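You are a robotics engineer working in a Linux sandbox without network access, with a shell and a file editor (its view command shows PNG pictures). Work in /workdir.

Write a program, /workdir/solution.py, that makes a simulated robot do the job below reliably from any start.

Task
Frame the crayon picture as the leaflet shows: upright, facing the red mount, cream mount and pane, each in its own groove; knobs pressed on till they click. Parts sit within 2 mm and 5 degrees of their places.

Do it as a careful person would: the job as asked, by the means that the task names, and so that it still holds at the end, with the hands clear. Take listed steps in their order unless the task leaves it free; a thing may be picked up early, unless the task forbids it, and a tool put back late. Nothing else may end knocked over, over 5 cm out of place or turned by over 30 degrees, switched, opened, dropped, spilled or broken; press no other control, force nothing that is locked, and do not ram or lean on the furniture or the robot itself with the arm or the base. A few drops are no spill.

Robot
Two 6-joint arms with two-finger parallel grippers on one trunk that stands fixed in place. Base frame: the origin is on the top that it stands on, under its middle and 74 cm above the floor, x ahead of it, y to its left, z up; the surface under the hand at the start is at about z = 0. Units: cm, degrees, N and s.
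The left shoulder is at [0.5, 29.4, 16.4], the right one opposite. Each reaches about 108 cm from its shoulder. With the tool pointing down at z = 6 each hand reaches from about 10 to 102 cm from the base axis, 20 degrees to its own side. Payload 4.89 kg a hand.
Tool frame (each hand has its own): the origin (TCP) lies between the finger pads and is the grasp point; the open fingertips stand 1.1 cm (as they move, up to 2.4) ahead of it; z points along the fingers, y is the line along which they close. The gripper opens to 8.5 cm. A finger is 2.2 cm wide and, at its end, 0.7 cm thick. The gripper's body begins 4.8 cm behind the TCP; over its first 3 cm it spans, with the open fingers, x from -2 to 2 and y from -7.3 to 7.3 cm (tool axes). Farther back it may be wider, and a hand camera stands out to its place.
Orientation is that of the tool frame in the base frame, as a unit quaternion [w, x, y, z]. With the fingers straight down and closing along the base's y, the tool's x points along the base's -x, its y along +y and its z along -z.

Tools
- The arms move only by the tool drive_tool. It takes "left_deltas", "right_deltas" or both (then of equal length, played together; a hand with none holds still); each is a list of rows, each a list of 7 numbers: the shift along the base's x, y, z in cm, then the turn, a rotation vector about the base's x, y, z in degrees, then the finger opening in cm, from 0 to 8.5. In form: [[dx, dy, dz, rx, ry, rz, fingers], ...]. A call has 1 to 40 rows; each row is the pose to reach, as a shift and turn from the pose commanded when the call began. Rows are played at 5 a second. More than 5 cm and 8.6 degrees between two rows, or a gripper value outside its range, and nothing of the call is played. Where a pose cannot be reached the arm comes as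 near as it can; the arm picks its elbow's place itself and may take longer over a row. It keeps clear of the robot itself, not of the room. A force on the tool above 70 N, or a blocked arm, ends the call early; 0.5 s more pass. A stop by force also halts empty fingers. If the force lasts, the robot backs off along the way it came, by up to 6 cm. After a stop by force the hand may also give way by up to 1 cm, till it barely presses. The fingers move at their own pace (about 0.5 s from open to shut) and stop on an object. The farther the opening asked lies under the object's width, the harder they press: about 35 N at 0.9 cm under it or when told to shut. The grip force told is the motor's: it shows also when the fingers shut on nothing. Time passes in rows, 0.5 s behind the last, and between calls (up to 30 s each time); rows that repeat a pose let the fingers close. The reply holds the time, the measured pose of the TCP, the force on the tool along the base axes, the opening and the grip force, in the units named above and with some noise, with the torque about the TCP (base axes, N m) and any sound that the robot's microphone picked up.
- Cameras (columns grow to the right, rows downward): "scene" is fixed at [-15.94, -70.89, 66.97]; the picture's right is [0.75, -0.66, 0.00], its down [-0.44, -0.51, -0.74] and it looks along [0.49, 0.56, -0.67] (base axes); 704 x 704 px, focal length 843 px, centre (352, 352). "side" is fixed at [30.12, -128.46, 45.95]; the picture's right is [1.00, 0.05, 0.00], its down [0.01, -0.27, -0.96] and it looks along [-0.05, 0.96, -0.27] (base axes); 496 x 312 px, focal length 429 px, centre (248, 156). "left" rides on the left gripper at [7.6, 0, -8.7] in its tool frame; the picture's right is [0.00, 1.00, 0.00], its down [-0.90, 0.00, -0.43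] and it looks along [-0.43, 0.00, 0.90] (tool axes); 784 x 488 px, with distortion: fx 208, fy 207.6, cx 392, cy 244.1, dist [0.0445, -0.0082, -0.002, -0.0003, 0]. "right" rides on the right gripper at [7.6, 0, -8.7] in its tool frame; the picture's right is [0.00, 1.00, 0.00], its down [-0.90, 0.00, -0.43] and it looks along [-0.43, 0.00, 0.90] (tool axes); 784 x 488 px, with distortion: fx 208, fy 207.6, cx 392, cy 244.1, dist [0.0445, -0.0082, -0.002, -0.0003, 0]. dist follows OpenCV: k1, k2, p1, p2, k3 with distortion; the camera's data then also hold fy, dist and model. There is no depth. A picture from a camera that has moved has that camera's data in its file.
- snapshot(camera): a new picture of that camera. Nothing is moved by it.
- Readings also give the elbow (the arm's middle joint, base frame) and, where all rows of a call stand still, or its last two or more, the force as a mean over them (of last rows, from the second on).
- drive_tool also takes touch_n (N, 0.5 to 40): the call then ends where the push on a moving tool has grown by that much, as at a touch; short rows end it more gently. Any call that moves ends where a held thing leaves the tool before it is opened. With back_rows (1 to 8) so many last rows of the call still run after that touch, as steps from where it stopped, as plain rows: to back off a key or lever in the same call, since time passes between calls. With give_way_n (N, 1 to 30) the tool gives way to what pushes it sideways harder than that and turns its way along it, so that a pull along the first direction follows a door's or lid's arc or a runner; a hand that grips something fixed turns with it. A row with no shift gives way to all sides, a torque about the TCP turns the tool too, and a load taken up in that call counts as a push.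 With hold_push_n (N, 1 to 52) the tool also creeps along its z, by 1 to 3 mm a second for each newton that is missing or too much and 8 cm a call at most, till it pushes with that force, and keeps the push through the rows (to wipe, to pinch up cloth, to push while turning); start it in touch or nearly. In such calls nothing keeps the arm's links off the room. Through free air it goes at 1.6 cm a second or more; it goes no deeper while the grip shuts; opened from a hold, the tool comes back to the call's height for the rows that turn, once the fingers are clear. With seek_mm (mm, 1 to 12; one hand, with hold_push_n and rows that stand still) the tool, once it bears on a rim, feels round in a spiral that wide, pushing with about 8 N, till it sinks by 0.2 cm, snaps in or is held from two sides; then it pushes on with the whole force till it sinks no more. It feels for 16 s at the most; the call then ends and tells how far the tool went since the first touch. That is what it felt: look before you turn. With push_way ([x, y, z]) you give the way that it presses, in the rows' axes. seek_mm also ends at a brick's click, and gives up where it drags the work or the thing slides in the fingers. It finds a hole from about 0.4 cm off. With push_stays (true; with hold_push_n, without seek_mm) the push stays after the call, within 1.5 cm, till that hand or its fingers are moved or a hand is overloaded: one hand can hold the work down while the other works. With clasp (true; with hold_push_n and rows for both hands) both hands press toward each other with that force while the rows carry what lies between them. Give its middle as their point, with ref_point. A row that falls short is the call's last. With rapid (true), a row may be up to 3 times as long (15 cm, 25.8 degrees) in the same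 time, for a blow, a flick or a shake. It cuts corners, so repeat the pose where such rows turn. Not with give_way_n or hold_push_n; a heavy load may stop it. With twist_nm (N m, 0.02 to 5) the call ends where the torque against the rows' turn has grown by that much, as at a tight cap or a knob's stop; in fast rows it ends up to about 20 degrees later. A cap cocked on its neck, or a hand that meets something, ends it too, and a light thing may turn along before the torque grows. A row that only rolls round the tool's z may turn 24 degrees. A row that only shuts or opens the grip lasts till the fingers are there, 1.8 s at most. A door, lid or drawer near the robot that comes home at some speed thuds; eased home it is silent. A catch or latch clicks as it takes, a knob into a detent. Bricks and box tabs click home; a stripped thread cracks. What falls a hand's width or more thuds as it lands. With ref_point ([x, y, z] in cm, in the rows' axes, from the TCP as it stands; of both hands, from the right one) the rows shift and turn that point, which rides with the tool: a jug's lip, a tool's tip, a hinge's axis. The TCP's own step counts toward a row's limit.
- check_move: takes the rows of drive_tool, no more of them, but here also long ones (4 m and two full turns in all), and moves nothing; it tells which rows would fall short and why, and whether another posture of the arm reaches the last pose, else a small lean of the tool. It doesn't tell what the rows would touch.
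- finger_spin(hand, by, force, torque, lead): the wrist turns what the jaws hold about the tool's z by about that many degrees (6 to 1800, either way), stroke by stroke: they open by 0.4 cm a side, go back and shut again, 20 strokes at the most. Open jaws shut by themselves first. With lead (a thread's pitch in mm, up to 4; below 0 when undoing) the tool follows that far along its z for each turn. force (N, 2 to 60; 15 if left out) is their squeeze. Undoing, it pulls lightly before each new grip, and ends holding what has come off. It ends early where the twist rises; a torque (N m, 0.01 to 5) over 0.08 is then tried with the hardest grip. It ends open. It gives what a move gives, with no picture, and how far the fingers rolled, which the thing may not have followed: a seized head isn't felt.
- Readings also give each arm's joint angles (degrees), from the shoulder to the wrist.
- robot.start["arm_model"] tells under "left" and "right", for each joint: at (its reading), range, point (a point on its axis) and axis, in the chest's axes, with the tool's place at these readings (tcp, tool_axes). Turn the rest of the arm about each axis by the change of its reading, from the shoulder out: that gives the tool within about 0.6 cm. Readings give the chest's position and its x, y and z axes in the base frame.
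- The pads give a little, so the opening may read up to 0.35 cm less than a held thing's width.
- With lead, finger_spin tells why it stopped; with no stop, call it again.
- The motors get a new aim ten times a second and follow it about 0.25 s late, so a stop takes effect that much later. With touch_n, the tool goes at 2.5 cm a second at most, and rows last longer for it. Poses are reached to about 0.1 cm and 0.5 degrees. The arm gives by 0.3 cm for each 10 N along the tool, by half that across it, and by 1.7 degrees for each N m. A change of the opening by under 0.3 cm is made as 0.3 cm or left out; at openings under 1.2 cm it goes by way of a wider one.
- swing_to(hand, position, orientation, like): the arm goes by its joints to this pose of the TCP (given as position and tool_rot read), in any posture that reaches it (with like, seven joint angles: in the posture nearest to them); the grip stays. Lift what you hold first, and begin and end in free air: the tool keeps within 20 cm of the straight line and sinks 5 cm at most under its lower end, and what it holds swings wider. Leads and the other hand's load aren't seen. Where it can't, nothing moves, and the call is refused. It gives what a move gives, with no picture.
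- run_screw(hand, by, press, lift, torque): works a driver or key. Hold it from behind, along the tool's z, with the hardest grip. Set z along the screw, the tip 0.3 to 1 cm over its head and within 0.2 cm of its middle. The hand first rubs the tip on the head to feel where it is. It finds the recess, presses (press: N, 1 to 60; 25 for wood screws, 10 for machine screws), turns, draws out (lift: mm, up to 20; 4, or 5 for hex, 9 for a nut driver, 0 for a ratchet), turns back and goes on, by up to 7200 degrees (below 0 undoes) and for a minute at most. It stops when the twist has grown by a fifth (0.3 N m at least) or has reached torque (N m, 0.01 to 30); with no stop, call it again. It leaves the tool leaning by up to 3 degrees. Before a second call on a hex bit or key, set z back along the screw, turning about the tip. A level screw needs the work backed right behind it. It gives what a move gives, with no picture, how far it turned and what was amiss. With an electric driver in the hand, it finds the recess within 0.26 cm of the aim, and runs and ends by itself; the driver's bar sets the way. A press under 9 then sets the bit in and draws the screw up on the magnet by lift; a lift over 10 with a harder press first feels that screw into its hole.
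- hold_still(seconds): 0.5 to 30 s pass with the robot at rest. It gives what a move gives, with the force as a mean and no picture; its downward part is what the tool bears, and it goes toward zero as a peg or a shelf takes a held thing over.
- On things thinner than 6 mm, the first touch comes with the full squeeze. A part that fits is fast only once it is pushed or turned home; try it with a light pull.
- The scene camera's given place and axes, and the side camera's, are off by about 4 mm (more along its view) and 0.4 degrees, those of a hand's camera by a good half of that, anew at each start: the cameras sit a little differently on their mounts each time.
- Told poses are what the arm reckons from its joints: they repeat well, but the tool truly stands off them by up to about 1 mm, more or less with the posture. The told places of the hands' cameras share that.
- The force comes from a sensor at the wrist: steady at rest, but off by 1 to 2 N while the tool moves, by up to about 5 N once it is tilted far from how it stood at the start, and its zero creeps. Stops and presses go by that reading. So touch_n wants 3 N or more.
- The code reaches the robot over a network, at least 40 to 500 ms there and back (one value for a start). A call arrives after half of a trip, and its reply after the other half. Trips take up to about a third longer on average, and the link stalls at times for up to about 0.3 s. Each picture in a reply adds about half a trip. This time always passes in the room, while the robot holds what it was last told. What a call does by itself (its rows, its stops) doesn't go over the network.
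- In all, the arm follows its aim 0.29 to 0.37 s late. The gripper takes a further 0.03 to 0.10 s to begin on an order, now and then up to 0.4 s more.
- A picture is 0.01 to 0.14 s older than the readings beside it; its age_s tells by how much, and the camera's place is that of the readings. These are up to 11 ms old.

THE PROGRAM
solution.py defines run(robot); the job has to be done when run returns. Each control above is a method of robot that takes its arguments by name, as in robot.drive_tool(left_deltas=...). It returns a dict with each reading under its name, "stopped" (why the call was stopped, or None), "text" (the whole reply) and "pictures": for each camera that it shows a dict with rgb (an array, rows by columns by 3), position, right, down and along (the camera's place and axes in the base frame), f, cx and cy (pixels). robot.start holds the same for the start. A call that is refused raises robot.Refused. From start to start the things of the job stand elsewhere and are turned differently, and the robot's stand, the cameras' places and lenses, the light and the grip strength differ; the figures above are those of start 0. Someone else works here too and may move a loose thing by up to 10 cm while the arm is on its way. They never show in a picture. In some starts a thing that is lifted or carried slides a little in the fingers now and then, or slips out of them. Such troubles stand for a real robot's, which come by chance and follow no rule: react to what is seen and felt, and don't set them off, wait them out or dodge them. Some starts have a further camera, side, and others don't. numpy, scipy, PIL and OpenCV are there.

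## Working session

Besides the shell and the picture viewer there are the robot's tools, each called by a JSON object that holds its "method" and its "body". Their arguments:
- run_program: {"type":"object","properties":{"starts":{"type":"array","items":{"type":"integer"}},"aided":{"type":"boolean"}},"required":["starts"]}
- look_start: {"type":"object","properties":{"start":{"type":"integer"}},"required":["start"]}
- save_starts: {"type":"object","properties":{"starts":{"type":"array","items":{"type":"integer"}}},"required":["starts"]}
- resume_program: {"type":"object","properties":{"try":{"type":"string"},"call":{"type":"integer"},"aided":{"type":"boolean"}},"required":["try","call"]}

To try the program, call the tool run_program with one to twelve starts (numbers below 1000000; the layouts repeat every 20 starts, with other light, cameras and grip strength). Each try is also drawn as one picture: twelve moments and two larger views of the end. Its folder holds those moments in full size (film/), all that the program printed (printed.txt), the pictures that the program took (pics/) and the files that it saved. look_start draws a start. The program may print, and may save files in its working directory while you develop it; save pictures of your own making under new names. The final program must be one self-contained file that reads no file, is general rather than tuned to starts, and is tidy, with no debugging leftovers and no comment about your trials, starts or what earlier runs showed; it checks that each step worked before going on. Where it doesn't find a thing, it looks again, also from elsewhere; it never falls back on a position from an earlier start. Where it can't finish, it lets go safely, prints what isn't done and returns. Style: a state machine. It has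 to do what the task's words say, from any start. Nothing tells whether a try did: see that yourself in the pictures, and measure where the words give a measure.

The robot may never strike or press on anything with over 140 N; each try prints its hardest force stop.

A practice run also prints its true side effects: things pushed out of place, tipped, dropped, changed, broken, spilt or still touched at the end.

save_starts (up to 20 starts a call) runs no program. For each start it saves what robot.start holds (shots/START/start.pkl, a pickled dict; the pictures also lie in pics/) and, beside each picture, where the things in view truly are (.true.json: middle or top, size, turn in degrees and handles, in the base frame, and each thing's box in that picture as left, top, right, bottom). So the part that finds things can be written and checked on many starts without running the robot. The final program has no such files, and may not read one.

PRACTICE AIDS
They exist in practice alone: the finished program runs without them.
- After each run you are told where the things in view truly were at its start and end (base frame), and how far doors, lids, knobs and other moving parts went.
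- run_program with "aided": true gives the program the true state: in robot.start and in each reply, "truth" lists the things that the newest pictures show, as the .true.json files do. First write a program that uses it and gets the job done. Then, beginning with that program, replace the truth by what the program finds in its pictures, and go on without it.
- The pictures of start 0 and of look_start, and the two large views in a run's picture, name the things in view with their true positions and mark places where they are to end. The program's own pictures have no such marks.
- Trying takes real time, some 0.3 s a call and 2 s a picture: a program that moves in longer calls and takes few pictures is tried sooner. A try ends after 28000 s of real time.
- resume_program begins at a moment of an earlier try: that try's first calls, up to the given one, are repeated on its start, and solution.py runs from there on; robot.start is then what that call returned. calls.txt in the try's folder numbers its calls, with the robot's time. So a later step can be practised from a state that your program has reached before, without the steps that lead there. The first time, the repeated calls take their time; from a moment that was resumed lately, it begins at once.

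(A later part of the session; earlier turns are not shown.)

```bash
cd /workdir && wc -l src/*.py devsrc/*.py && cat src/a_base.py src/b_shapes.py src/c_vision.py
```

```text
    87 src/a_base.py
   155 src/b_shapes.py
   270 src/c_vision.py
   127 src/d_find.py
    87 src/e_arm.py
   241 src/f_rig.py
   168 src/g_scout.py
   305 src/h_job.py
    17 devsrc/collect.py
    72 devsrc/log.py
    22 devsrc/probe.py
    66 devsrc/stats.py
     1 devsrc/table.py
    29 devsrc/x1.py
    51 devsrc/x2.py
    17 devsrc/xp.py
  1715 total
import itertools
from dataclasses import dataclass
from enum import Enum

import cv2
import numpy as np
from scipy import ndimage
from scipy.spatial.transform import Rotation

HANDS = ("left", "right")
OTHER = {"left": "right", "right": "left"}


class Trouble(Exception):
    """A step did not work; the state machine decides what to try next."""


# --------------------------------------------------------------------------
# Rigid transforms (4 x 4, cm and degrees)
# --------------------------------------------------------------------------

def rigid(position=(0, 0, 0), rotation=None):
    pose = np.eye(4)
    pose[:3, 3] = position
    if rotation is not None:
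        pose[:3, :3] = rotation
    return pose


def shift(x=0.0, y=0.0, z=0.0):
    return rigid((x, y, z))


def turn(x=0.0, y=0.0, z=0.0):
    """A turn by the rotation vector (x, y, z)."""
    return rigid(rotation=cv2.Rodrigues(np.radians([x, y, z]))[0])


def nudge(step):
    """The transform of a six-vector: a shift, then a rotation vector."""
    return shift(*step[:3]) @ turn(*step[3:])


def rotvec(rotation):
    return Rotation.from_matrix(rotation).as_rotvec(degrees=True)


def gap(first, second):
    """The six-vector that leads from one pose to another, in the first one's axes."""
    between = inverse(first) @ second
    return np.r_[between[:3, 3], rotvec(between[:3, :3])]


def inverse(pose):
    return rigid(-pose[:3, :3].T @ pose[:3, 3], pose[:3, :3].T)


def carry(pose, points):
    return np.asarray(points, float) @ pose[:3, :3].T + pose[:3, 3]


def yaw_of(pose):
    return np.degrees(np.arctan2(pose[1, 0], pose[0, 0]))


def tilt_of(pose):
    return np.degrees(np.arccos(np.clip(pose[2, 2], -1, 1)))


def wrap(angle):
    return (angle + 180) % 360 - 180


def flat(x, y, z, yaw):
    """An upright pose."""
    return shift(x, y, z) @ turn(z=yaw)


def hand_pose(position, yaw, lean=0.0):
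    """Fingers down, the camera on the side opposite to yaw, the wrist leaning toward yaw."""
    return rigid(position) @ turn(z=yaw) @ turn(y=180 + lean)


def box(x, y, z):
    """A box as its lowest and its highest corner; a single number is a half width."""
    spans = [(-s, s) if np.isscalar(s) else sorted(s) for s in (x, y, z)]
    return np.array(spans, float).T


# --------------------------------------------------------------------------
# The kit's shapes
# --------------------------------------------------------------------------

class Shape:
    """What a thing looks like.

    lines: straight edges; details: edges on the +x face, which blur together when seen from aside;
    clouds: convex bodies, of which only the outline counts;
    solids: boxes that hide what lies behind; bulk: boxes to keep clear of;
    marks: pairs of a cue (a colour or an edge) and the points that show it.
    """

    def __init__(self, lines=(), clouds=(), solids=(), bulk=None, marks=(), details=()):
        self.lines, self.details = (np.array(part, float).reshape(-1, 2, 3) for part in (lines, details))
        self.clouds, self.solids, self.marks = list(clouds), list(solids), list(marks)
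        self.bulk = self.solids if bulk is None else bulk

    def edges(self, eye):
        """All edges as seen from eye."""
        result = [self.lines] + [self.details] * bool(eye[0] > 1 + 0.7 * abs(eye[1]))
        for cloud in self.clouds:
            ahead = cloud.mean(0) - eye
            across = np.linalg.svd(ahead[None])[2][1:]
            rays = cloud - eye
            image = 1e3 * (rays @ across.T) / np.maximum(rays @ ahead, 1e-3)[:, None] * np.linalg.norm(ahead)
            result.append(loop(cloud[cv2.convexHull(image.astype(np.float32), returnPoints=False)[:, 0]]))
        return np.concatenate(result)

    def spheres(self):
        """Spheres that fill the bulk."""
        result = []
        for low, high in self.bulk:
            radius = np.clip((high - low).min() / 2, 0.3, 1.2)
            inset = np.minimum(0.7 * radius, (high - low) / 2)
            counts = np.ceil((high - low - 2 * inset) / 2.2).astype(int) + 1
            points = grid(*[np.linspace(a, b, n) for a, b, n in zip(low + inset, high - inset, counts)])
            result.append(np.c_[points, np.full(len(points), radius)])
        return np.vstack(result)


def grid(xs, ys, zs):
    return np.array(list(itertools.product(*map(np.atleast_1d, (xs, ys, zs)))), float)


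def loop(corners):
    corners = np.array(corners, float)
    return np.stack([corners, np.roll(corners, -1, axis=0)], axis=1)


def ring(x, radius, z, count=14):
    angles = np.arange(count) * 2 * np.pi / count
    return np.c_[x + radius * np.cos(angles), radius * np.sin(angles), np.full(count, z)]


def lathe(x, profile):
    return np.vstack([ring(x, radius, z, 20) for radius, z in profile])


def rectangle(x, y, z, middle=0.0):
    return loop([(middle - x, -y, z), (middle + x, -y, z), (middle + x, y, z), (middle - x, y, z)])


def box_edges(x, y, height):
    bottom, top = rectangle(x, y, 0), rectangle(x, y, height)
    return np.concatenate([bottom, top, np.stack([bottom[:, 0], top[:, 0]], axis=1)])


def outline_marks(x, y, z):
    return [("edge x", grid((-x, x), np.linspace(-0.8, 0.8, 7) * y, z)),
            ("edge y", grid(np.linspace(-0.85, 0.85, 9) * x, (-y, y), z))]


BOARD_TOP, RACK_FLOOR = 1.8, 0.6
FOOT_TOP, SOCKET_X, SOCKET_DEPTH = 2.6, 9.0, 1.4
POST_TOP, PEG_TOP, PEG_X = 13.8, 16.4, -0.3
GROOVES, GROOVE_END = (-1.05, -0.35, 0.35, 1.05), 2.65
SHEET_HALF, SHEET_TOP = 8.52, 12.08
RAIL_TOP, RAIL_HOLE_X = 1.4, 9.3
KNOB_TOP = 1.7


def board_shape():
    return Shape(box_edges(12.5, 15, BOARD_TOP), solids=[box(12.5, 15, (0, BOARD_TOP))],
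                 marks=[("wood", grid((-11, -4, 3, 11), (-13.5, -12, -2, 12, 13.5), BOARD_TOP))]
                 + outline_marks(12.5, 15, BOARD_TOP))


def foot_shape():
    sockets = [rectangle(1.05, 1.85, FOOT_TOP, x) for x in (-SOCKET_X, SOCKET_X)]
    return Shape(np.concatenate([box_edges(12.5, 5.5, FOOT_TOP)[4:]] + sockets),
                 solids=[box(12.5, 5.5, (0, FOOT_TOP))],
                 marks=[("grey", grid(np.linspace(-11, 11, 7), (-4, 4), FOOT_TOP)),
                        ("edge x", grid((-10.05, -7.95, 7.95, 10.05), (-0.9, 0.9), FOOT_TOP))]
                 + outline_marks(12.5, 5.5, FOOT_TOP))


def post_shape():
    """Upright on its origin, the grooves facing +x."""
    body = np.delete(box_edges(1, 1.8, POST_TOP), 5, axis=0)
    grooves = [[(1, y + side, 2.5), (1, y + side, POST_TOP - 0.6)] for y in GROOVES for side in (-0.135, 0.135)]
    funnels = [[(0.25, -1.3, POST_TOP), (0.25, 1.3, POST_TOP)]]
    peg = lathe(PEG_X, [(0.4, POST_TOP), (0.4, PEG_TOP - 0.1), (0.3, PEG_TOP)])
    solids = [box(1, 1.8, (0, POST_TOP)), box((PEG_X - 0.26, PEG_X + 0.26), 0.26, (POST_TOP, PEG_TOP - 0.1))]
    return Shape(np.concatenate([body, funnels]), [peg], solids, details=grooves,
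                 marks=[("walnut", grid(0, (-1, 1), z)) for z in (2.5, 7.5, 13)])


def sheet_shape(window=None, clear=False):
    """Upright on its origin; the picture's drawing faces +y."""
    slab = box(SHEET_HALF, 0.09, (0, SHEET_TOP))
    lines, solids = (), [] if clear else [slab]
    if window:
        x, bar = SHEET_HALF - window[0], window[1]
        lines = loop([(-x, 0, bar), (x, 0, bar), (x, 0, SHEET_TOP - bar), (-x, 0, SHEET_TOP - bar)])
        solids = [box((s * (x + 0.1), s * SHEET_HALF), 0.09, (0, SHEET_TOP)) for s in (-1, 1)]
        solids += [box(SHEET_HALF, 0.09, z) for z in ((0, bar - 0.1), (SHEET_TOP - bar + 0.1, SHEET_TOP))]
    return Shape(lines, [grid(*slab.T)], solids, [slab])


def rail_shape():
    holes = [loop(ring(x, 0.46, RAIL_TOP, 10)) for x in (-RAIL_HOLE_X, RAIL_HOLE_X)]
    return Shape(np.concatenate([box_edges(10.6, 1.8, RAIL_TOP)] + holes), solids=[box(10.6, 1.8, (0, RAIL_TOP))],
                 marks=[("walnut", grid(np.linspace(-8, 8, 9), (-0.9, 0.9), RAIL_TOP))]
                 + outline_marks(10.6, 1.8, RAIL_TOP))


def knob_shape():
    body = lathe(0, [(1.02, 0), (1.09, 0.3), (1.09, 1.1), (0.89, 1.55), (0.5, KNOB_TOP)])
    return Shape(clouds=[body], solids=[box(0.7, 0.7, (0.1, 1.4))], bulk=[box(1.1, 1.1, (0, KNOB_TOP))],
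                 marks=[("brass", ring(0, 0.7, 0.9, 10)), ("not brass", ring(0, 2.2, 0.9, 10))])


def leaflet_shape():
    """The front edge along y through the origin, the page leaning back toward +x."""
    page = np.array([(0, -21, 0.1), (0, 21, 0.1), (14, 21, 26.5), (14, -21, 26.5)])
    steps = [box((x, 20), 21.3, (0, (x + 2) * 26.5 / 14)) for x in np.arange(0, 14, 2.0)]
    margin = np.array([(0.53 * z, y, z) for z in (1.5, 6) for y in (-20.2, -1, 20.2)])
    return Shape(loop(page), bulk=steps,
                 marks=[("white", margin), ("grey", grid(-1.2, (-15, -5, 5, 15), 0)),
                        ("not white", grid(1.5, (-23, 23), 1.5)), ("edge x", grid(0, np.linspace(-19, 19, 9), 0))])


SHAPES = {"foot": foot_shape(), "board": board_shape(), "leaflet": leaflet_shape(), "post": post_shape(),
          "picture": sheet_shape(), "red mount": sheet_shape((2.05, 1.52)), "cream mount": sheet_shape((1.45, 0.92)),
          "pane": sheet_shape(clear=True), "rail": rail_shape(), "knob": knob_shape()}
SHEETS = ("picture", "red mount", "cream mount", "pane")
ORDER = ("post", "post") + SHEETS + ("rail", "knob", "knob")

# The places that the two boards have for their parts.
CRADLES = (("post", flat(-1, 6, RACK_FLOOR, 0)), ("post", flat(6.5, 6, RACK_FLOOR, 0)), ("rail", flat(-8, 0, 2.6, 90)),
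           ("knob", flat(-1, -6, BOARD_TOP, 0)), ("knob", flat(6.5, -6, BOARD_TOP, 0)))
SLOTS = tuple(shift(0, y, RACK_FLOOR) for y in (-10.5, -4.3, 1.9, 8.1))


# --------------------------------------------------------------------------
# Pictures, and fitting shapes to their edges
# --------------------------------------------------------------------------

CAMERA_MOUNT = shift(7.6, 0, -8.75) @ turn(y=-25.5) @ turn(z=90)
PROFILE_STEP = 0.5
UNIT_STEPS = [nudge(1e-3 * row) for row in np.eye(6)]


def fingertip(opening):
    """How far the fingertips stand ahead of the TCP."""
    return 5.715 * np.sqrt(1 - (opening / 11.43 - 0.103) ** 2) - 3.285


def gripper_boxes(opening):
    """What the gripper hides, in the tool frame."""
    half, tip = opening / 2, fingertip(opening)
    boxes = [box(3.9, 4.5, (-16, -6.8)), box(2.0, 4.5, (-8, -4.8))]
    for side in (-1, 1):
        boxes += [box(1.15, (side * half, side * (half + 0.8)), (tip - 4, tip + 0.03)),
                  box(1.15, (side * (half + 0.7), side * (half + 1.6)), (tip - 4, tip - 0.3)),
                  box(2.0, (side * half, side * (half + 3.4)), (-8, tip - 3.5)),
                  box(2.0, (side * half, side * 7.4), (-8, tip - 5.5))]
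    return boxes


class Unknown:
    """A pose that pictures can correct; sigma tells how far it may be from its guess."""

    def __init__(self, pose, sigma=(0,) * 6):
        self.pose, self.pivot = pose, np.eye(4)
        self.expect(sigma)

    def expect(self, sigma):
        self.guess, self.sigma = self.pose.copy(), np.array(sigma, float)

    def stepped(self, step):
        return self.pose @ self.pivot @ step @ inverse(self.pivot)

    def strayed(self):
        return gap(self.guess @ self.pivot, self.pose @ self.pivot)


class Thing(Unknown):
    """A shape whose pose is given in the room, on its parent thing, or in a hand's tool frame."""

    def __init__(self, name, pose, parent=None):
        super().__init__(pose)
        self.name, self.shape, self.parent = name, SHAPES[name], parent

    def world(self, tools=None):
        if self.parent in HANDS:
            return tools[self.parent] @ self.pose
        return self.pose if self.parent is None else self.parent.world() @ self.pose


class View:
    """One picture of a hand camera, with both hands as they stood."""

    def __init__(self, picture, hand, tools, openings, mount):
        self.hand, self.tools, self.openings, self.mount = hand, tools, openings, mount
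        self.offset = Unknown(np.eye(4))
        self.focal = np.array([picture["f"], picture.get("fy", picture["f"])])
        self.centre = np.array([picture["cx"], picture["cy"]]) - 0.5
        self.dist = picture.get("dist", np.zeros(5))
        self.rgb = np.asarray(picture["rgb"], np.float32)
        smooth = cv2.GaussianBlur(self.rgb, (0, 0), 0.6)
        self.tone = 12 * np.sqrt(smooth + 20)
        grain = self.tone - cv2.GaussianBlur(self.tone, (0, 0), 1.5)
        self.faint = 0.5 + 1.2 * float(np.median(np.abs(grain)))
        self.colours = None

    def tool(self, hand):
        return self.tools[hand] @ self.offset.pose if hand == self.hand else self.tools[hand]

    def camera(self):
        return self.tool(self.hand) @ self.mount.pose

    def seen(self, thing):
        """The thing's pose in the camera's axes."""
        return inverse(self.camera()) @ thing.world({hand: self.tool(hand) for hand in HANDS})

    def pixels(self, points):
        """Pixels of points given in the camera's axes; far outside for what is out of view."""
        depth = np.maximum(points[..., 2], 1e-6)
        x, y = points[..., 0] / depth, points[..., 1] / depth
        ahead = x * x + y * y < 4.5
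        x, y = np.where(ahead, x, 0), np.where(ahead, y, 0)
        r2 = x * x + y * y
        k1, k2, p1, p2, k3 = self.dist
        radial = 1 + r2 * (k1 + r2 * (k2 + r2 * k3))
        u = x * radial + 2 * p1 * x * y + p2 * (r2 + 2 * x * x)
        v = y * radial + 2 * p2 * x * y + p1 * (r2 + 2 * y * y)
        return np.where(ahead[..., None], np.stack([u, v], -1) * self.focal + self.centre, -1e3)

    def inside(self, pixels, margin=4):
        size = np.array(self.rgb.shape[1::-1])
        return np.all((pixels > margin) & (pixels < size - 1 - margin), axis=-1)

    def hidden(self, points, things, own=None):
        """Which points (camera axes) lie behind a gripper or one of the things."""
        to_camera = inverse(self.camera())
        solids = [(to_camera @ self.tool(h), gripper_boxes(self.openings[h]), 0.05) for h in HANDS]
        solids += [(self.seen(t), t.shape.solids, -0.03 if t is own else 0.04) for t in things]
        blocked = np.zeros(points.shape[:-1], bool)
        for pose, boxes, grow in solids:
            eye = inverse(pose)[:3, 3]
            rays = points @ pose[:3, :3]
            reciprocal = 1 / np.where(np.abs(rays) < 1e-9, 1e-9, rays)
            reach = 1 if grow < 0 else 1 - 0.3 / np.linalg.norm(rays, axis=-1)
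            for low, high in boxes:
                a, b = (low - grow - eye) * reciprocal, (high + grow - eye) * reciprocal
                enter, leave = np.minimum(a, b).max(-1), np.maximum(a, b).min(-1)
                blocked |= (enter < leave) & (enter > 0) & (enter < reach)
        return blocked


def sample(image, pixels):
    """Bilinear values of an image at an array of pixels."""
    count = pixels[..., 0].size
    padded = np.zeros((-(-count // 1024) * 1024, 2), np.float32)
    padded[:count] = pixels.reshape(-1, 2)
    values = cv2.remap(image, padded.reshape(-1, 1024, 2), None, cv2.INTER_LINEAR,
                       borderMode=cv2.BORDER_REPLICATE)
    return values.reshape((-1,) + image.shape[2:])[:count].reshape(pixels.shape[:-1] + image.shape[2:])


class Trace:
    """The visible edges of one thing in one view, and the contrast found across them."""

    def __init__(self, view, thing, things, reach):
        self.view, self.thing = view, thing
        pose = view.seen(thing)
        edges = thing.shape.edges(inverse(pose)[:3, 3])
        spans = np.linalg.norm(edges[:, 1] - edges[:, 0], axis=1)
        ranges = np.linalg.norm(carry(pose, edges.mean(1)), axis=1)
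        counts = np.clip(np.round(spans / ranges * view.focal[0] / 7), 1, 30).astype(int)
        self.edge = np.repeat(np.arange(len(edges)), counts)
        along = np.concatenate([(np.arange(n) + 0.5) / n for n in counts])
        start, run = edges[self.edge, 0], (edges[:, 1] - edges[:, 0])[self.edge]
        points = start + run * along[:, None]
        half = 0.4 * run / counts[self.edge, None]
        ends = np.stack([carry(pose, points - half), carry(pose, points + half)])
        tips = view.pixels(ends)
        tangent = tips[1] - tips[0]
        length = np.linalg.norm(tangent, axis=1)
        keep = view.inside(tips).all(0) & (length > 1.0)
        keep &= ~view.hidden(ends, [thing] + [t for t in things if t is not thing], thing).any(0)
        self.points, self.edge, tangent = points[keep], self.edge[keep], tangent[keep]
        self.normal = tangent[:, ::-1] * (1, -1) / length[keep, None]
        self.origin = self.project()
        self.weight = np.minimum(length[keep] / 5, 1) / self.crowding(length[keep]) ** 2
        self.offsets = np.arange(-reach, reach + 0.01, PROFILE_STEP)
        self.profile = self.contrast(tangent) if keep.any() else np.zeros((0, len(self.offsets)))

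    def crowding(self, lengths):
        """For each sample, about how many edges run too close beside it to be told apart."""
        between = self.origin[None] - self.origin[:, None]
        across = np.abs(np.einsum("ijk,ik->ij", between, self.normal))
        beside = (np.linalg.norm(between, axis=-1) < np.hypot(across, 0.63 * lengths[None])) & (self.edge[None] != self.edge[:, None])
        return 1 + np.sum(beside * (np.abs(self.normal @ self.normal.T) > 0.9) * np.clip(3.2 - across, 0, 1), axis=1)

    def contrast(self, tangent):
        offsets = np.r_[self.offsets[0] - PROFILE_STEP, self.offsets, self.offsets[-1] + PROFILE_STEP]
        strip = (self.origin[:, None, None] + offsets[None, :, None, None] * self.normal[:, None, None]
                 + np.linspace(-0.5, 0.5, 5)[None, None, :, None] * tangent[:, None, None])
        tones = sample(self.view.tone, strip).mean(2)
        return np.linalg.norm(tones[:, 2:] - tones[:, :-2], axis=-1) / np.sqrt(3)

    def project(self):
        return self.view.pixels(carry(self.view.seen(self.thing), self.points))

    def moved(self):
        """How far each sample has gone across its edge since the picture was read."""
        return np.sum((self.project() - self.origin) * self.normal, axis=1)

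    def slopes(self, unknowns):
        """Pixels across each edge for a unit step in each of the unknowns' six ways."""
        base, result = self.moved(), np.zeros((len(self.points), 6 * len(unknowns)))
        for index, unknown in enumerate(unknowns):
            if unknown in (self.thing, self.thing.parent, self.view.offset, self.view.mount):
                pose = unknown.pose
                for way in np.flatnonzero(unknown.sigma):
                    unknown.pose = unknown.stepped(UNIT_STEPS[way])
                    result[:, 6 * index + way] = (self.moved() - base) * 1e3
                    unknown.pose = pose
        return result

    def peaks(self):
        """Places across each edge where the contrast peaks, and how clear each peak is."""
        left, middle, right = self.profile[:, :-2], self.profile[:, 1:-1], self.profile[:, 2:]
        is_peak = (middle > left) & (middle >= right)
        bend = np.minimum(left - 2 * middle + right, -1e-6)
        places = self.offsets[1:-1] + PROFILE_STEP * np.clip(0.5 * (left - right) / bend, -1, 1)
        rival = 0.25 * ndimage.maximum_filter1d(middle, 13, axis=1)
        clear = middle ** 2 / (middle ** 2 + (1.5 * self.view.faint) ** 2 + rival ** 2)
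        return places, np.where(is_peak, clear, 0)

    def match(self, width):
        """Each sample's distance to the best peak within about width pixels, and its worth."""
        places, clear = self.peaks()
        apart = places - self.moved()[:, None]
        worth = clear / (1 + (apart / width) ** 2) ** 2
        best = worth.argmax(1)[:, None]
        return np.take_along_axis(apart, best, 1)[:, 0], np.take_along_axis(worth, best, 1)[:, 0]

    def support(self):
        """The share of the visible edges that the picture shows where the shape has them."""
        if self.weight.sum() < 4:
            return 0.0
        return float(np.average(self.match(2.0)[1], weights=self.weight))


def search(thing, views, things, spread):
    """Move a thing to where its edges meet the most contrast, within spread (six half ranges)."""
    ways = np.flatnonzero(spread)
    spread, kept = np.array(spread, float)[ways], thing.sigma
    thing.sigma = np.isin(np.arange(6), ways).astype(float)
    traces = [Trace(view, thing, things, 24) for view in views]
    slopes = np.vstack([t.slopes([thing])[:, ways] for t in traces])
    thing.sigma = kept
    if len(slopes) < 4:
        return
    weight = np.concatenate([t.weight for t in traces])
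    ridges = np.vstack([np.pad(t.peaks()[1], ((0, 0), (1, 1))) for t in traces])
    rows, middle = np.arange(len(slopes)), ridges.shape[1] // 2
    chance = np.random.default_rng(0)
    starts = np.vstack([np.zeros(len(ways)), chance.uniform(-1, 1, (2500, len(ways)))])
    for blur, scatter in ((2.0, 0.2), (1.3, 0.07), (0.8, 0.025), (0.8, 0)):
        kernel = np.exp(-0.5 * (np.arange(-12, 13) * PROFILE_STEP / blur) ** 2)
        padded = np.pad(ridges, ((0, 0), (12, 12)))
        field = np.max([k * padded[:, i:i + ridges.shape[1]] for i, k in enumerate(kernel)], axis=0)
        columns = np.round((starts * spread) @ slopes.T / PROFILE_STEP).astype(int) + middle
        scores = field[rows, np.clip(columns, 0, 2 * middle)] @ weight / weight.sum()
        best = starts[np.argsort(0.01 * (starts ** 2).sum(1) - scores)[:25]]
        starts = np.vstack([best, np.repeat(best, 50, 0) + chance.normal(0, scatter, (1250, len(ways)))])
    step = np.zeros(6)
    step[ways] = best[0] * spread
    thing.pose = thing.stepped(nudge(step))


def refine(fitted, views, things, widths=(2.0, 1.2, 0.8)):
    """Least-squares fit of all free poses to the edges; returns each fitted thing's support."""
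    unknowns = list(fitted) + [v.offset for v in views] + list({id(v.mount): v.mount for v in views}.values())
    unknowns = [u for u in unknowns if u.sigma.any()]
    sigma = np.concatenate([u.sigma for u in unknowns] + [np.zeros(0)])
    free = sigma > 0
    for width in widths:
        traces = [Trace(view, thing, things, 6) for view in views for thing in fitted]
        traces = [t for t in traces if len(t.points)]
        if not traces or not free.any():
            break
        slopes = np.vstack([t.slopes(unknowns) for t in traces])[:, free]
        for _ in range(4):
            apart, worth = map(np.concatenate, zip(*[t.match(width) for t in traces]))
            weight = worth * np.concatenate([t.weight for t in traces]) / 0.7 ** 2
            off = np.concatenate([u.strayed() for u in unknowns])[free]
            normal = slopes.T @ (slopes * weight[:, None]) + np.diag(sigma[free] ** -2)
            step = np.zeros(len(sigma))
            step[free] = np.linalg.solve(normal, slopes.T @ (weight * apart) - off / sigma[free] ** 2)
            for unknown, own_step in zip(unknowns, step.reshape(-1, 6)):
                unknown.pose = unknown.stepped(nudge(own_step))
    return [support(thing, [t for t in traces if t.thing is thing]) for thing in fitted]


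def support(thing, traces):
    amounts = [t.weight.sum() for t in traces]
    return float(np.average([t.support() for t in traces], weights=amounts)) if sum(amounts) > 0 else 0.0
```

```bash
cd /workdir && cat src/d_find.py src/e_arm.py
```

```text
# --------------------------------------------------------------------------
# Finding things anywhere on the table
# --------------------------------------------------------------------------

CELL = 0.3
TABLE_X, TABLE_Y = np.arange(2, 70, CELL), np.arange(-78, 72, CELL)


def ramp(value, zero, one):
    return np.clip((value - zero) / (one - zero), 0, 1)


def colours(view):
    """How much each pixel has of each of the kit's colours, with the table taken as grey."""
    if view.colours is None:
        tones = np.log(cv2.GaussianBlur(view.rgb, (0, 0), 0.8) + 4)
        upper = tones[:len(tones) // 2:3, ::3].reshape(-1, 3)
        upper = upper[upper.mean(1) > np.log(50)]
        vivid = np.ptp(upper, axis=1)
        tones = tones - np.median(upper[vivid <= np.percentile(vivid, 25)], axis=0)
        red, yellow, light = tones[..., 0] - tones[..., 1], tones[..., 1] - tones[..., 2], tones.mean(2)
        dull = np.maximum(np.abs(red), np.abs(yellow))
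        found = {
            "wood": ramp(yellow, 0.1, 0.2) * ramp(red - 0.75 * yellow, 0.05, 0) * ramp(light, -0.6, -0.3),
            "walnut": ramp(red, 0.08, 0.18) * ramp(red - 0.68 * yellow, -0.03, 0.04) * ramp(red, 0.85, 0.7),
            "brass": ramp(yellow, 0.38, 0.55) * ramp(red - 0.45 * yellow, 0.06, -0.02) * ramp(light, -1.2, -0.8),
            "red": ramp(red, 0.5, 0.8),
            "grey": ramp(dull, 0.16, 0.08) * ramp(light, 0.4, 0.2),
            "white": ramp(dull, 0.22, 0.14) * ramp(light, 0.1, 0.35),
            "sky": ramp(red + yellow, -0.02, -0.12),
            "grass": ramp(red, 0, -0.1) * ramp(yellow, 0.15, 0.35),
        }
        found.update({"not " + name: 1 - found[name] for name in ("brass", "white")})
        view.colours = {name: value.astype(np.float32) for name, value in found.items()}
    return view.colours


def colour_share(colour, thing, points, views, things):
    """The mean of a colour over those of a thing's points that the views show, or None."""
    values = []
    for view in views:
        seen = carry(view.seen(thing), points)
        pixels = view.pixels(seen)
        clear = view.inside(pixels) & ~view.hidden(seen, [t for t in things if t is not thing])
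        values += list(sample(colours(view)[colour], pixels)[clear])
    return float(np.mean(values)) if values else None


def looks_right(thing, views, things):
    """How well the thing's colours are shown where it is thought to be, from 0 to 1."""
    shares = [colour_share(cue, thing, points, views, things)
              for cue, points in thing.shape.marks if not cue.startswith("edge")]
    return min((share for share in shares if share is not None), default=1.0)


class TopView:
    """Pictures laid out on level planes over the table, to slide shapes over."""

    def __init__(self, views):
        self.views, self.planes, self.maps = views, {}, {}

    def plane(self, height):
        if height not in self.planes:
            x, y = np.meshgrid(TABLE_X, TABLE_Y, indexing="ij")
            layers = []
            for view in self.views:
                points = carry(inverse(view.camera()), np.stack([x, y, np.full_like(x, height)], -1))
                pixels = view.pixels(points)
                clear = np.kron(~view.hidden(points[::3, ::3], []), np.ones((3, 3), bool))[:len(x), :x.shape[1]]
                clear = ndimage.binary_erosion(clear & view.inside(pixels), iterations=2)
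                layers.append((view, pixels, clear.astype(np.float32)))
            self.planes[height] = layers
        return self.planes[height]

    def fuse(self, height, layers):
        weights = [clear for _, _, clear in self.plane(height)]
        return (sum(w * layer for w, layer in zip(weights, layers)) + 0.003) / (sum(weights) + 0.01)

    def colour(self, name, height):
        if (name, height) not in self.maps:
            layers = [sample(colours(view)[name], pixels) for view, pixels, _ in self.plane(height)]
            self.maps[name, height] = self.fuse(height, layers)
        return self.maps[name, height]

    def edge(self, direction, height):
        """How clearly an edge runs across the direction (degrees) at or next to each cell."""
        if ("edge", height) not in self.maps:
            tensors = []
            for view, pixels, _ in self.plane(height):
                dx, dy = np.gradient(sample(view.tone, pixels) / view.faint, axis=(0, 1))
                tensors.append([cv2.blur(t.mean(2), (2, 2)) for t in (dx * dx - dy * dy, 2 * dx * dy)])
            self.maps["edge", height] = tensors
        c, s = float(np.cos(np.radians(2 * direction))), float(np.sin(np.radians(2 * direction)))
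        energies = [np.maximum(c * a + s * b, 0) for a, b in self.maps["edge", height]]
        return self.fuse(height, [cv2.dilate(e / (e + 6), np.ones((3, 3), np.uint8)) for e in energies])

    def candidates(self, shape, rest, yaws, count=4):
        """The likeliest poses of a shape that lies as rest says, turned by one of the yaws."""
        best = np.zeros((len(TABLE_X), len(TABLE_Y)), np.float32)
        best_yaw, border = np.zeros_like(best), 90
        for yaw in yaws:
            pose, score = turn(z=yaw) @ rest, 1.0
            for cue, points in shape.marks:
                points, total = carry(pose, points), 0.0
                for height in set(np.round(points[:, 2], 1)):
                    if cue.startswith("edge"):
                        axis = pose[:3, "xy".index(cue[-1])]
                        field = self.edge(np.degrees(np.arctan2(axis[1], axis[0])), height)
                    else:
                        field = self.colour(cue, height)
                    field = np.pad(field, border)
                    level = points[np.round(points[:, 2], 1) == height]
                    for i, j in np.round(level[:, :2] / CELL).astype(int) + border:
                        total = total + field[i:i + best.shape[0], j:j + best.shape[1]]
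                score = score * total / len(points)
            best_yaw[score > best] = yaw
            best = np.maximum(best, score)
        best = best ** (1 / len(shape.marks))
        result = []
        for _ in range(count):
            i, j = np.unravel_index(cv2.blur(best, (2, 2)).argmax(), best.shape)
            if best[i, j] > 0.25:
                result.append(flat(TABLE_X[i], TABLE_Y[j], 0, best_yaw[i, j]) @ rest)
            best[max(i - 9, 0):i + 10, max(j - 9, 0):j + 10] = 0
        return result


# --------------------------------------------------------------------------
# The arms' bulk, to keep them off the room, each other and themselves
# --------------------------------------------------------------------------

UPPER_ARM, FOREARM, WRIST_OFFSET, WRIST_LINK, WRIST_TO_TCP = 42.5, 39.2, 13.4, 10.0, 24.2
UP = np.array([0.0, 0.0, 1.0])


def beads(start, end, radius, count):
    """Spheres (x, y, z, radius) strung from start to end."""
    return np.c_[np.linspace(start, end, count), np.full(count, radius)]


def hand_spheres(opening):
    """The gripper and its camera in the tool frame, without the finger pads."""
    half, tip = opening / 2, fingertip(opening)
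    spheres = [beads((0, 0, -8.6), (0, 0, -17), 4.4, 4), [(8.0, 0, -10.3, 3.0), (5.0, 0, -12.5, 2.0)]]
    for side in (-1, 1):
        spheres += [beads((0, side * (half + 1.1), tip - 4.6), (0, side * 5.0, -6.5), 2.0, 3)]
    return np.vstack(spheres)


def pad_spheres(opening):
    half, tip = opening / 2, fingertip(opening)
    return np.vstack([beads((x, side * (half + 0.5), tip - 0.5), (x, side * (half + 0.7), tip - 3), 0.55, 3)
                      for x in (-0.6, 0.6) for side in (-1, 1)])


def place_spheres(pose, spheres):
    return np.c_[carry(pose, spheres[:, :3]), spheres[:, 3]]


def sphere_gap(first, second):
    distance = np.linalg.norm(first[:, None, :3] - second[None, :, :3], axis=-1)
    return float((distance - first[:, None, 3] - second[None, :, 3]).min())


def box_gap(spheres, pose, boxes):
    boxes = np.array(boxes)
    local = carry(inverse(pose), spheres[:, :3])[:, None]
    beyond = np.maximum(boxes[None, :, 0] - local, local - boxes[None, :, 1])
    distance = np.linalg.norm(np.maximum(beyond, 0), axis=-1) + np.minimum(beyond.max(-1), 0)
    return float((distance - spheres[:, None, 3]).min())


class Posture:
    """Where an arm's links are, elbow up, when its tool has a given pose."""

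    def __init__(self, shoulder, tool, opening):
        side, axis = np.sign(shoulder[1]), tool[:3, 2]
        wrist = tool[:3, 3] - WRIST_TO_TCP * axis
        out = (wrist - shoulder)[:2]
        span = np.linalg.norm(out)
        heading = np.arctan2(out[1], out[0]) + side * np.arcsin(min(WRIST_OFFSET / span, 1))
        ahead = np.array([np.cos(heading), np.sin(heading), 0])
        inward = side * np.array([ahead[1], -ahead[0], 0])
        link = side * np.cross(inward, axis)
        square = np.linalg.norm(link)
        link /= max(square, 1e-6)
        knuckle = wrist - WRIST_LINK * link
        far, high = (knuckle - shoulder) @ ahead, knuckle[2] - shoulder[2]
        stretch = np.hypot(far, high)
        bend = (UPPER_ARM ** 2 + stretch ** 2 - FOREARM ** 2) / (2 * UPPER_ARM * stretch)
        rise = np.arctan2(high, far) + np.arccos(np.clip(bend, -1, 1))
        elbow = shoulder + UPPER_ARM * (np.cos(rise) * ahead + np.sin(rise) * UP)

        self.heading = side * np.degrees(heading)
        self.roll = np.degrees(np.arctan2(link @ tool[:3, 1], -link @ tool[:3, 0]))
        self.reached = (span > WRIST_OFFSET + 3 and 16 < stretch < UPPER_ARM + FOREARM - 2
                        and square > 0.35 and abs(self.roll) < 172 and np.degrees(rise) < 175)
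        self.root = np.vstack([beads(shoulder - 14 * UP, shoulder + 1 * UP, 6.8, 4),
                               beads(shoulder + 4 * inward, shoulder + 15.8 * inward, 6.2, 4),
                               beads(shoulder + 13.8 * inward, elbow + 13.8 * inward, 5.2, 12)])
        self.middle = np.vstack([beads(elbow + 2 * inward, elbow + 15 * inward, 6.0, 4),
                                 beads(elbow + 0.7 * inward, knuckle - 12.7 * inward, 4.3, 12),
                                 beads(knuckle - 14 * inward, knuckle, 4.3, 5)])
        self.end = np.vstack([beads(knuckle - link, wrist + link, 4.3, 4),
                              beads(wrist - 2 * axis, wrist + 6 * axis, 4.3, 3),
                              place_spheres(tool, hand_spheres(opening))])
        self.pads = place_spheres(tool, pad_spheres(opening))
        self.spheres = np.vstack([self.root, self.middle, self.end])

    def own_gap(self):
        return min(sphere_gap(np.vstack([self.end, self.pads]), self.root),
                   sphere_gap(self.end[7:], self.middle[:16]))
```

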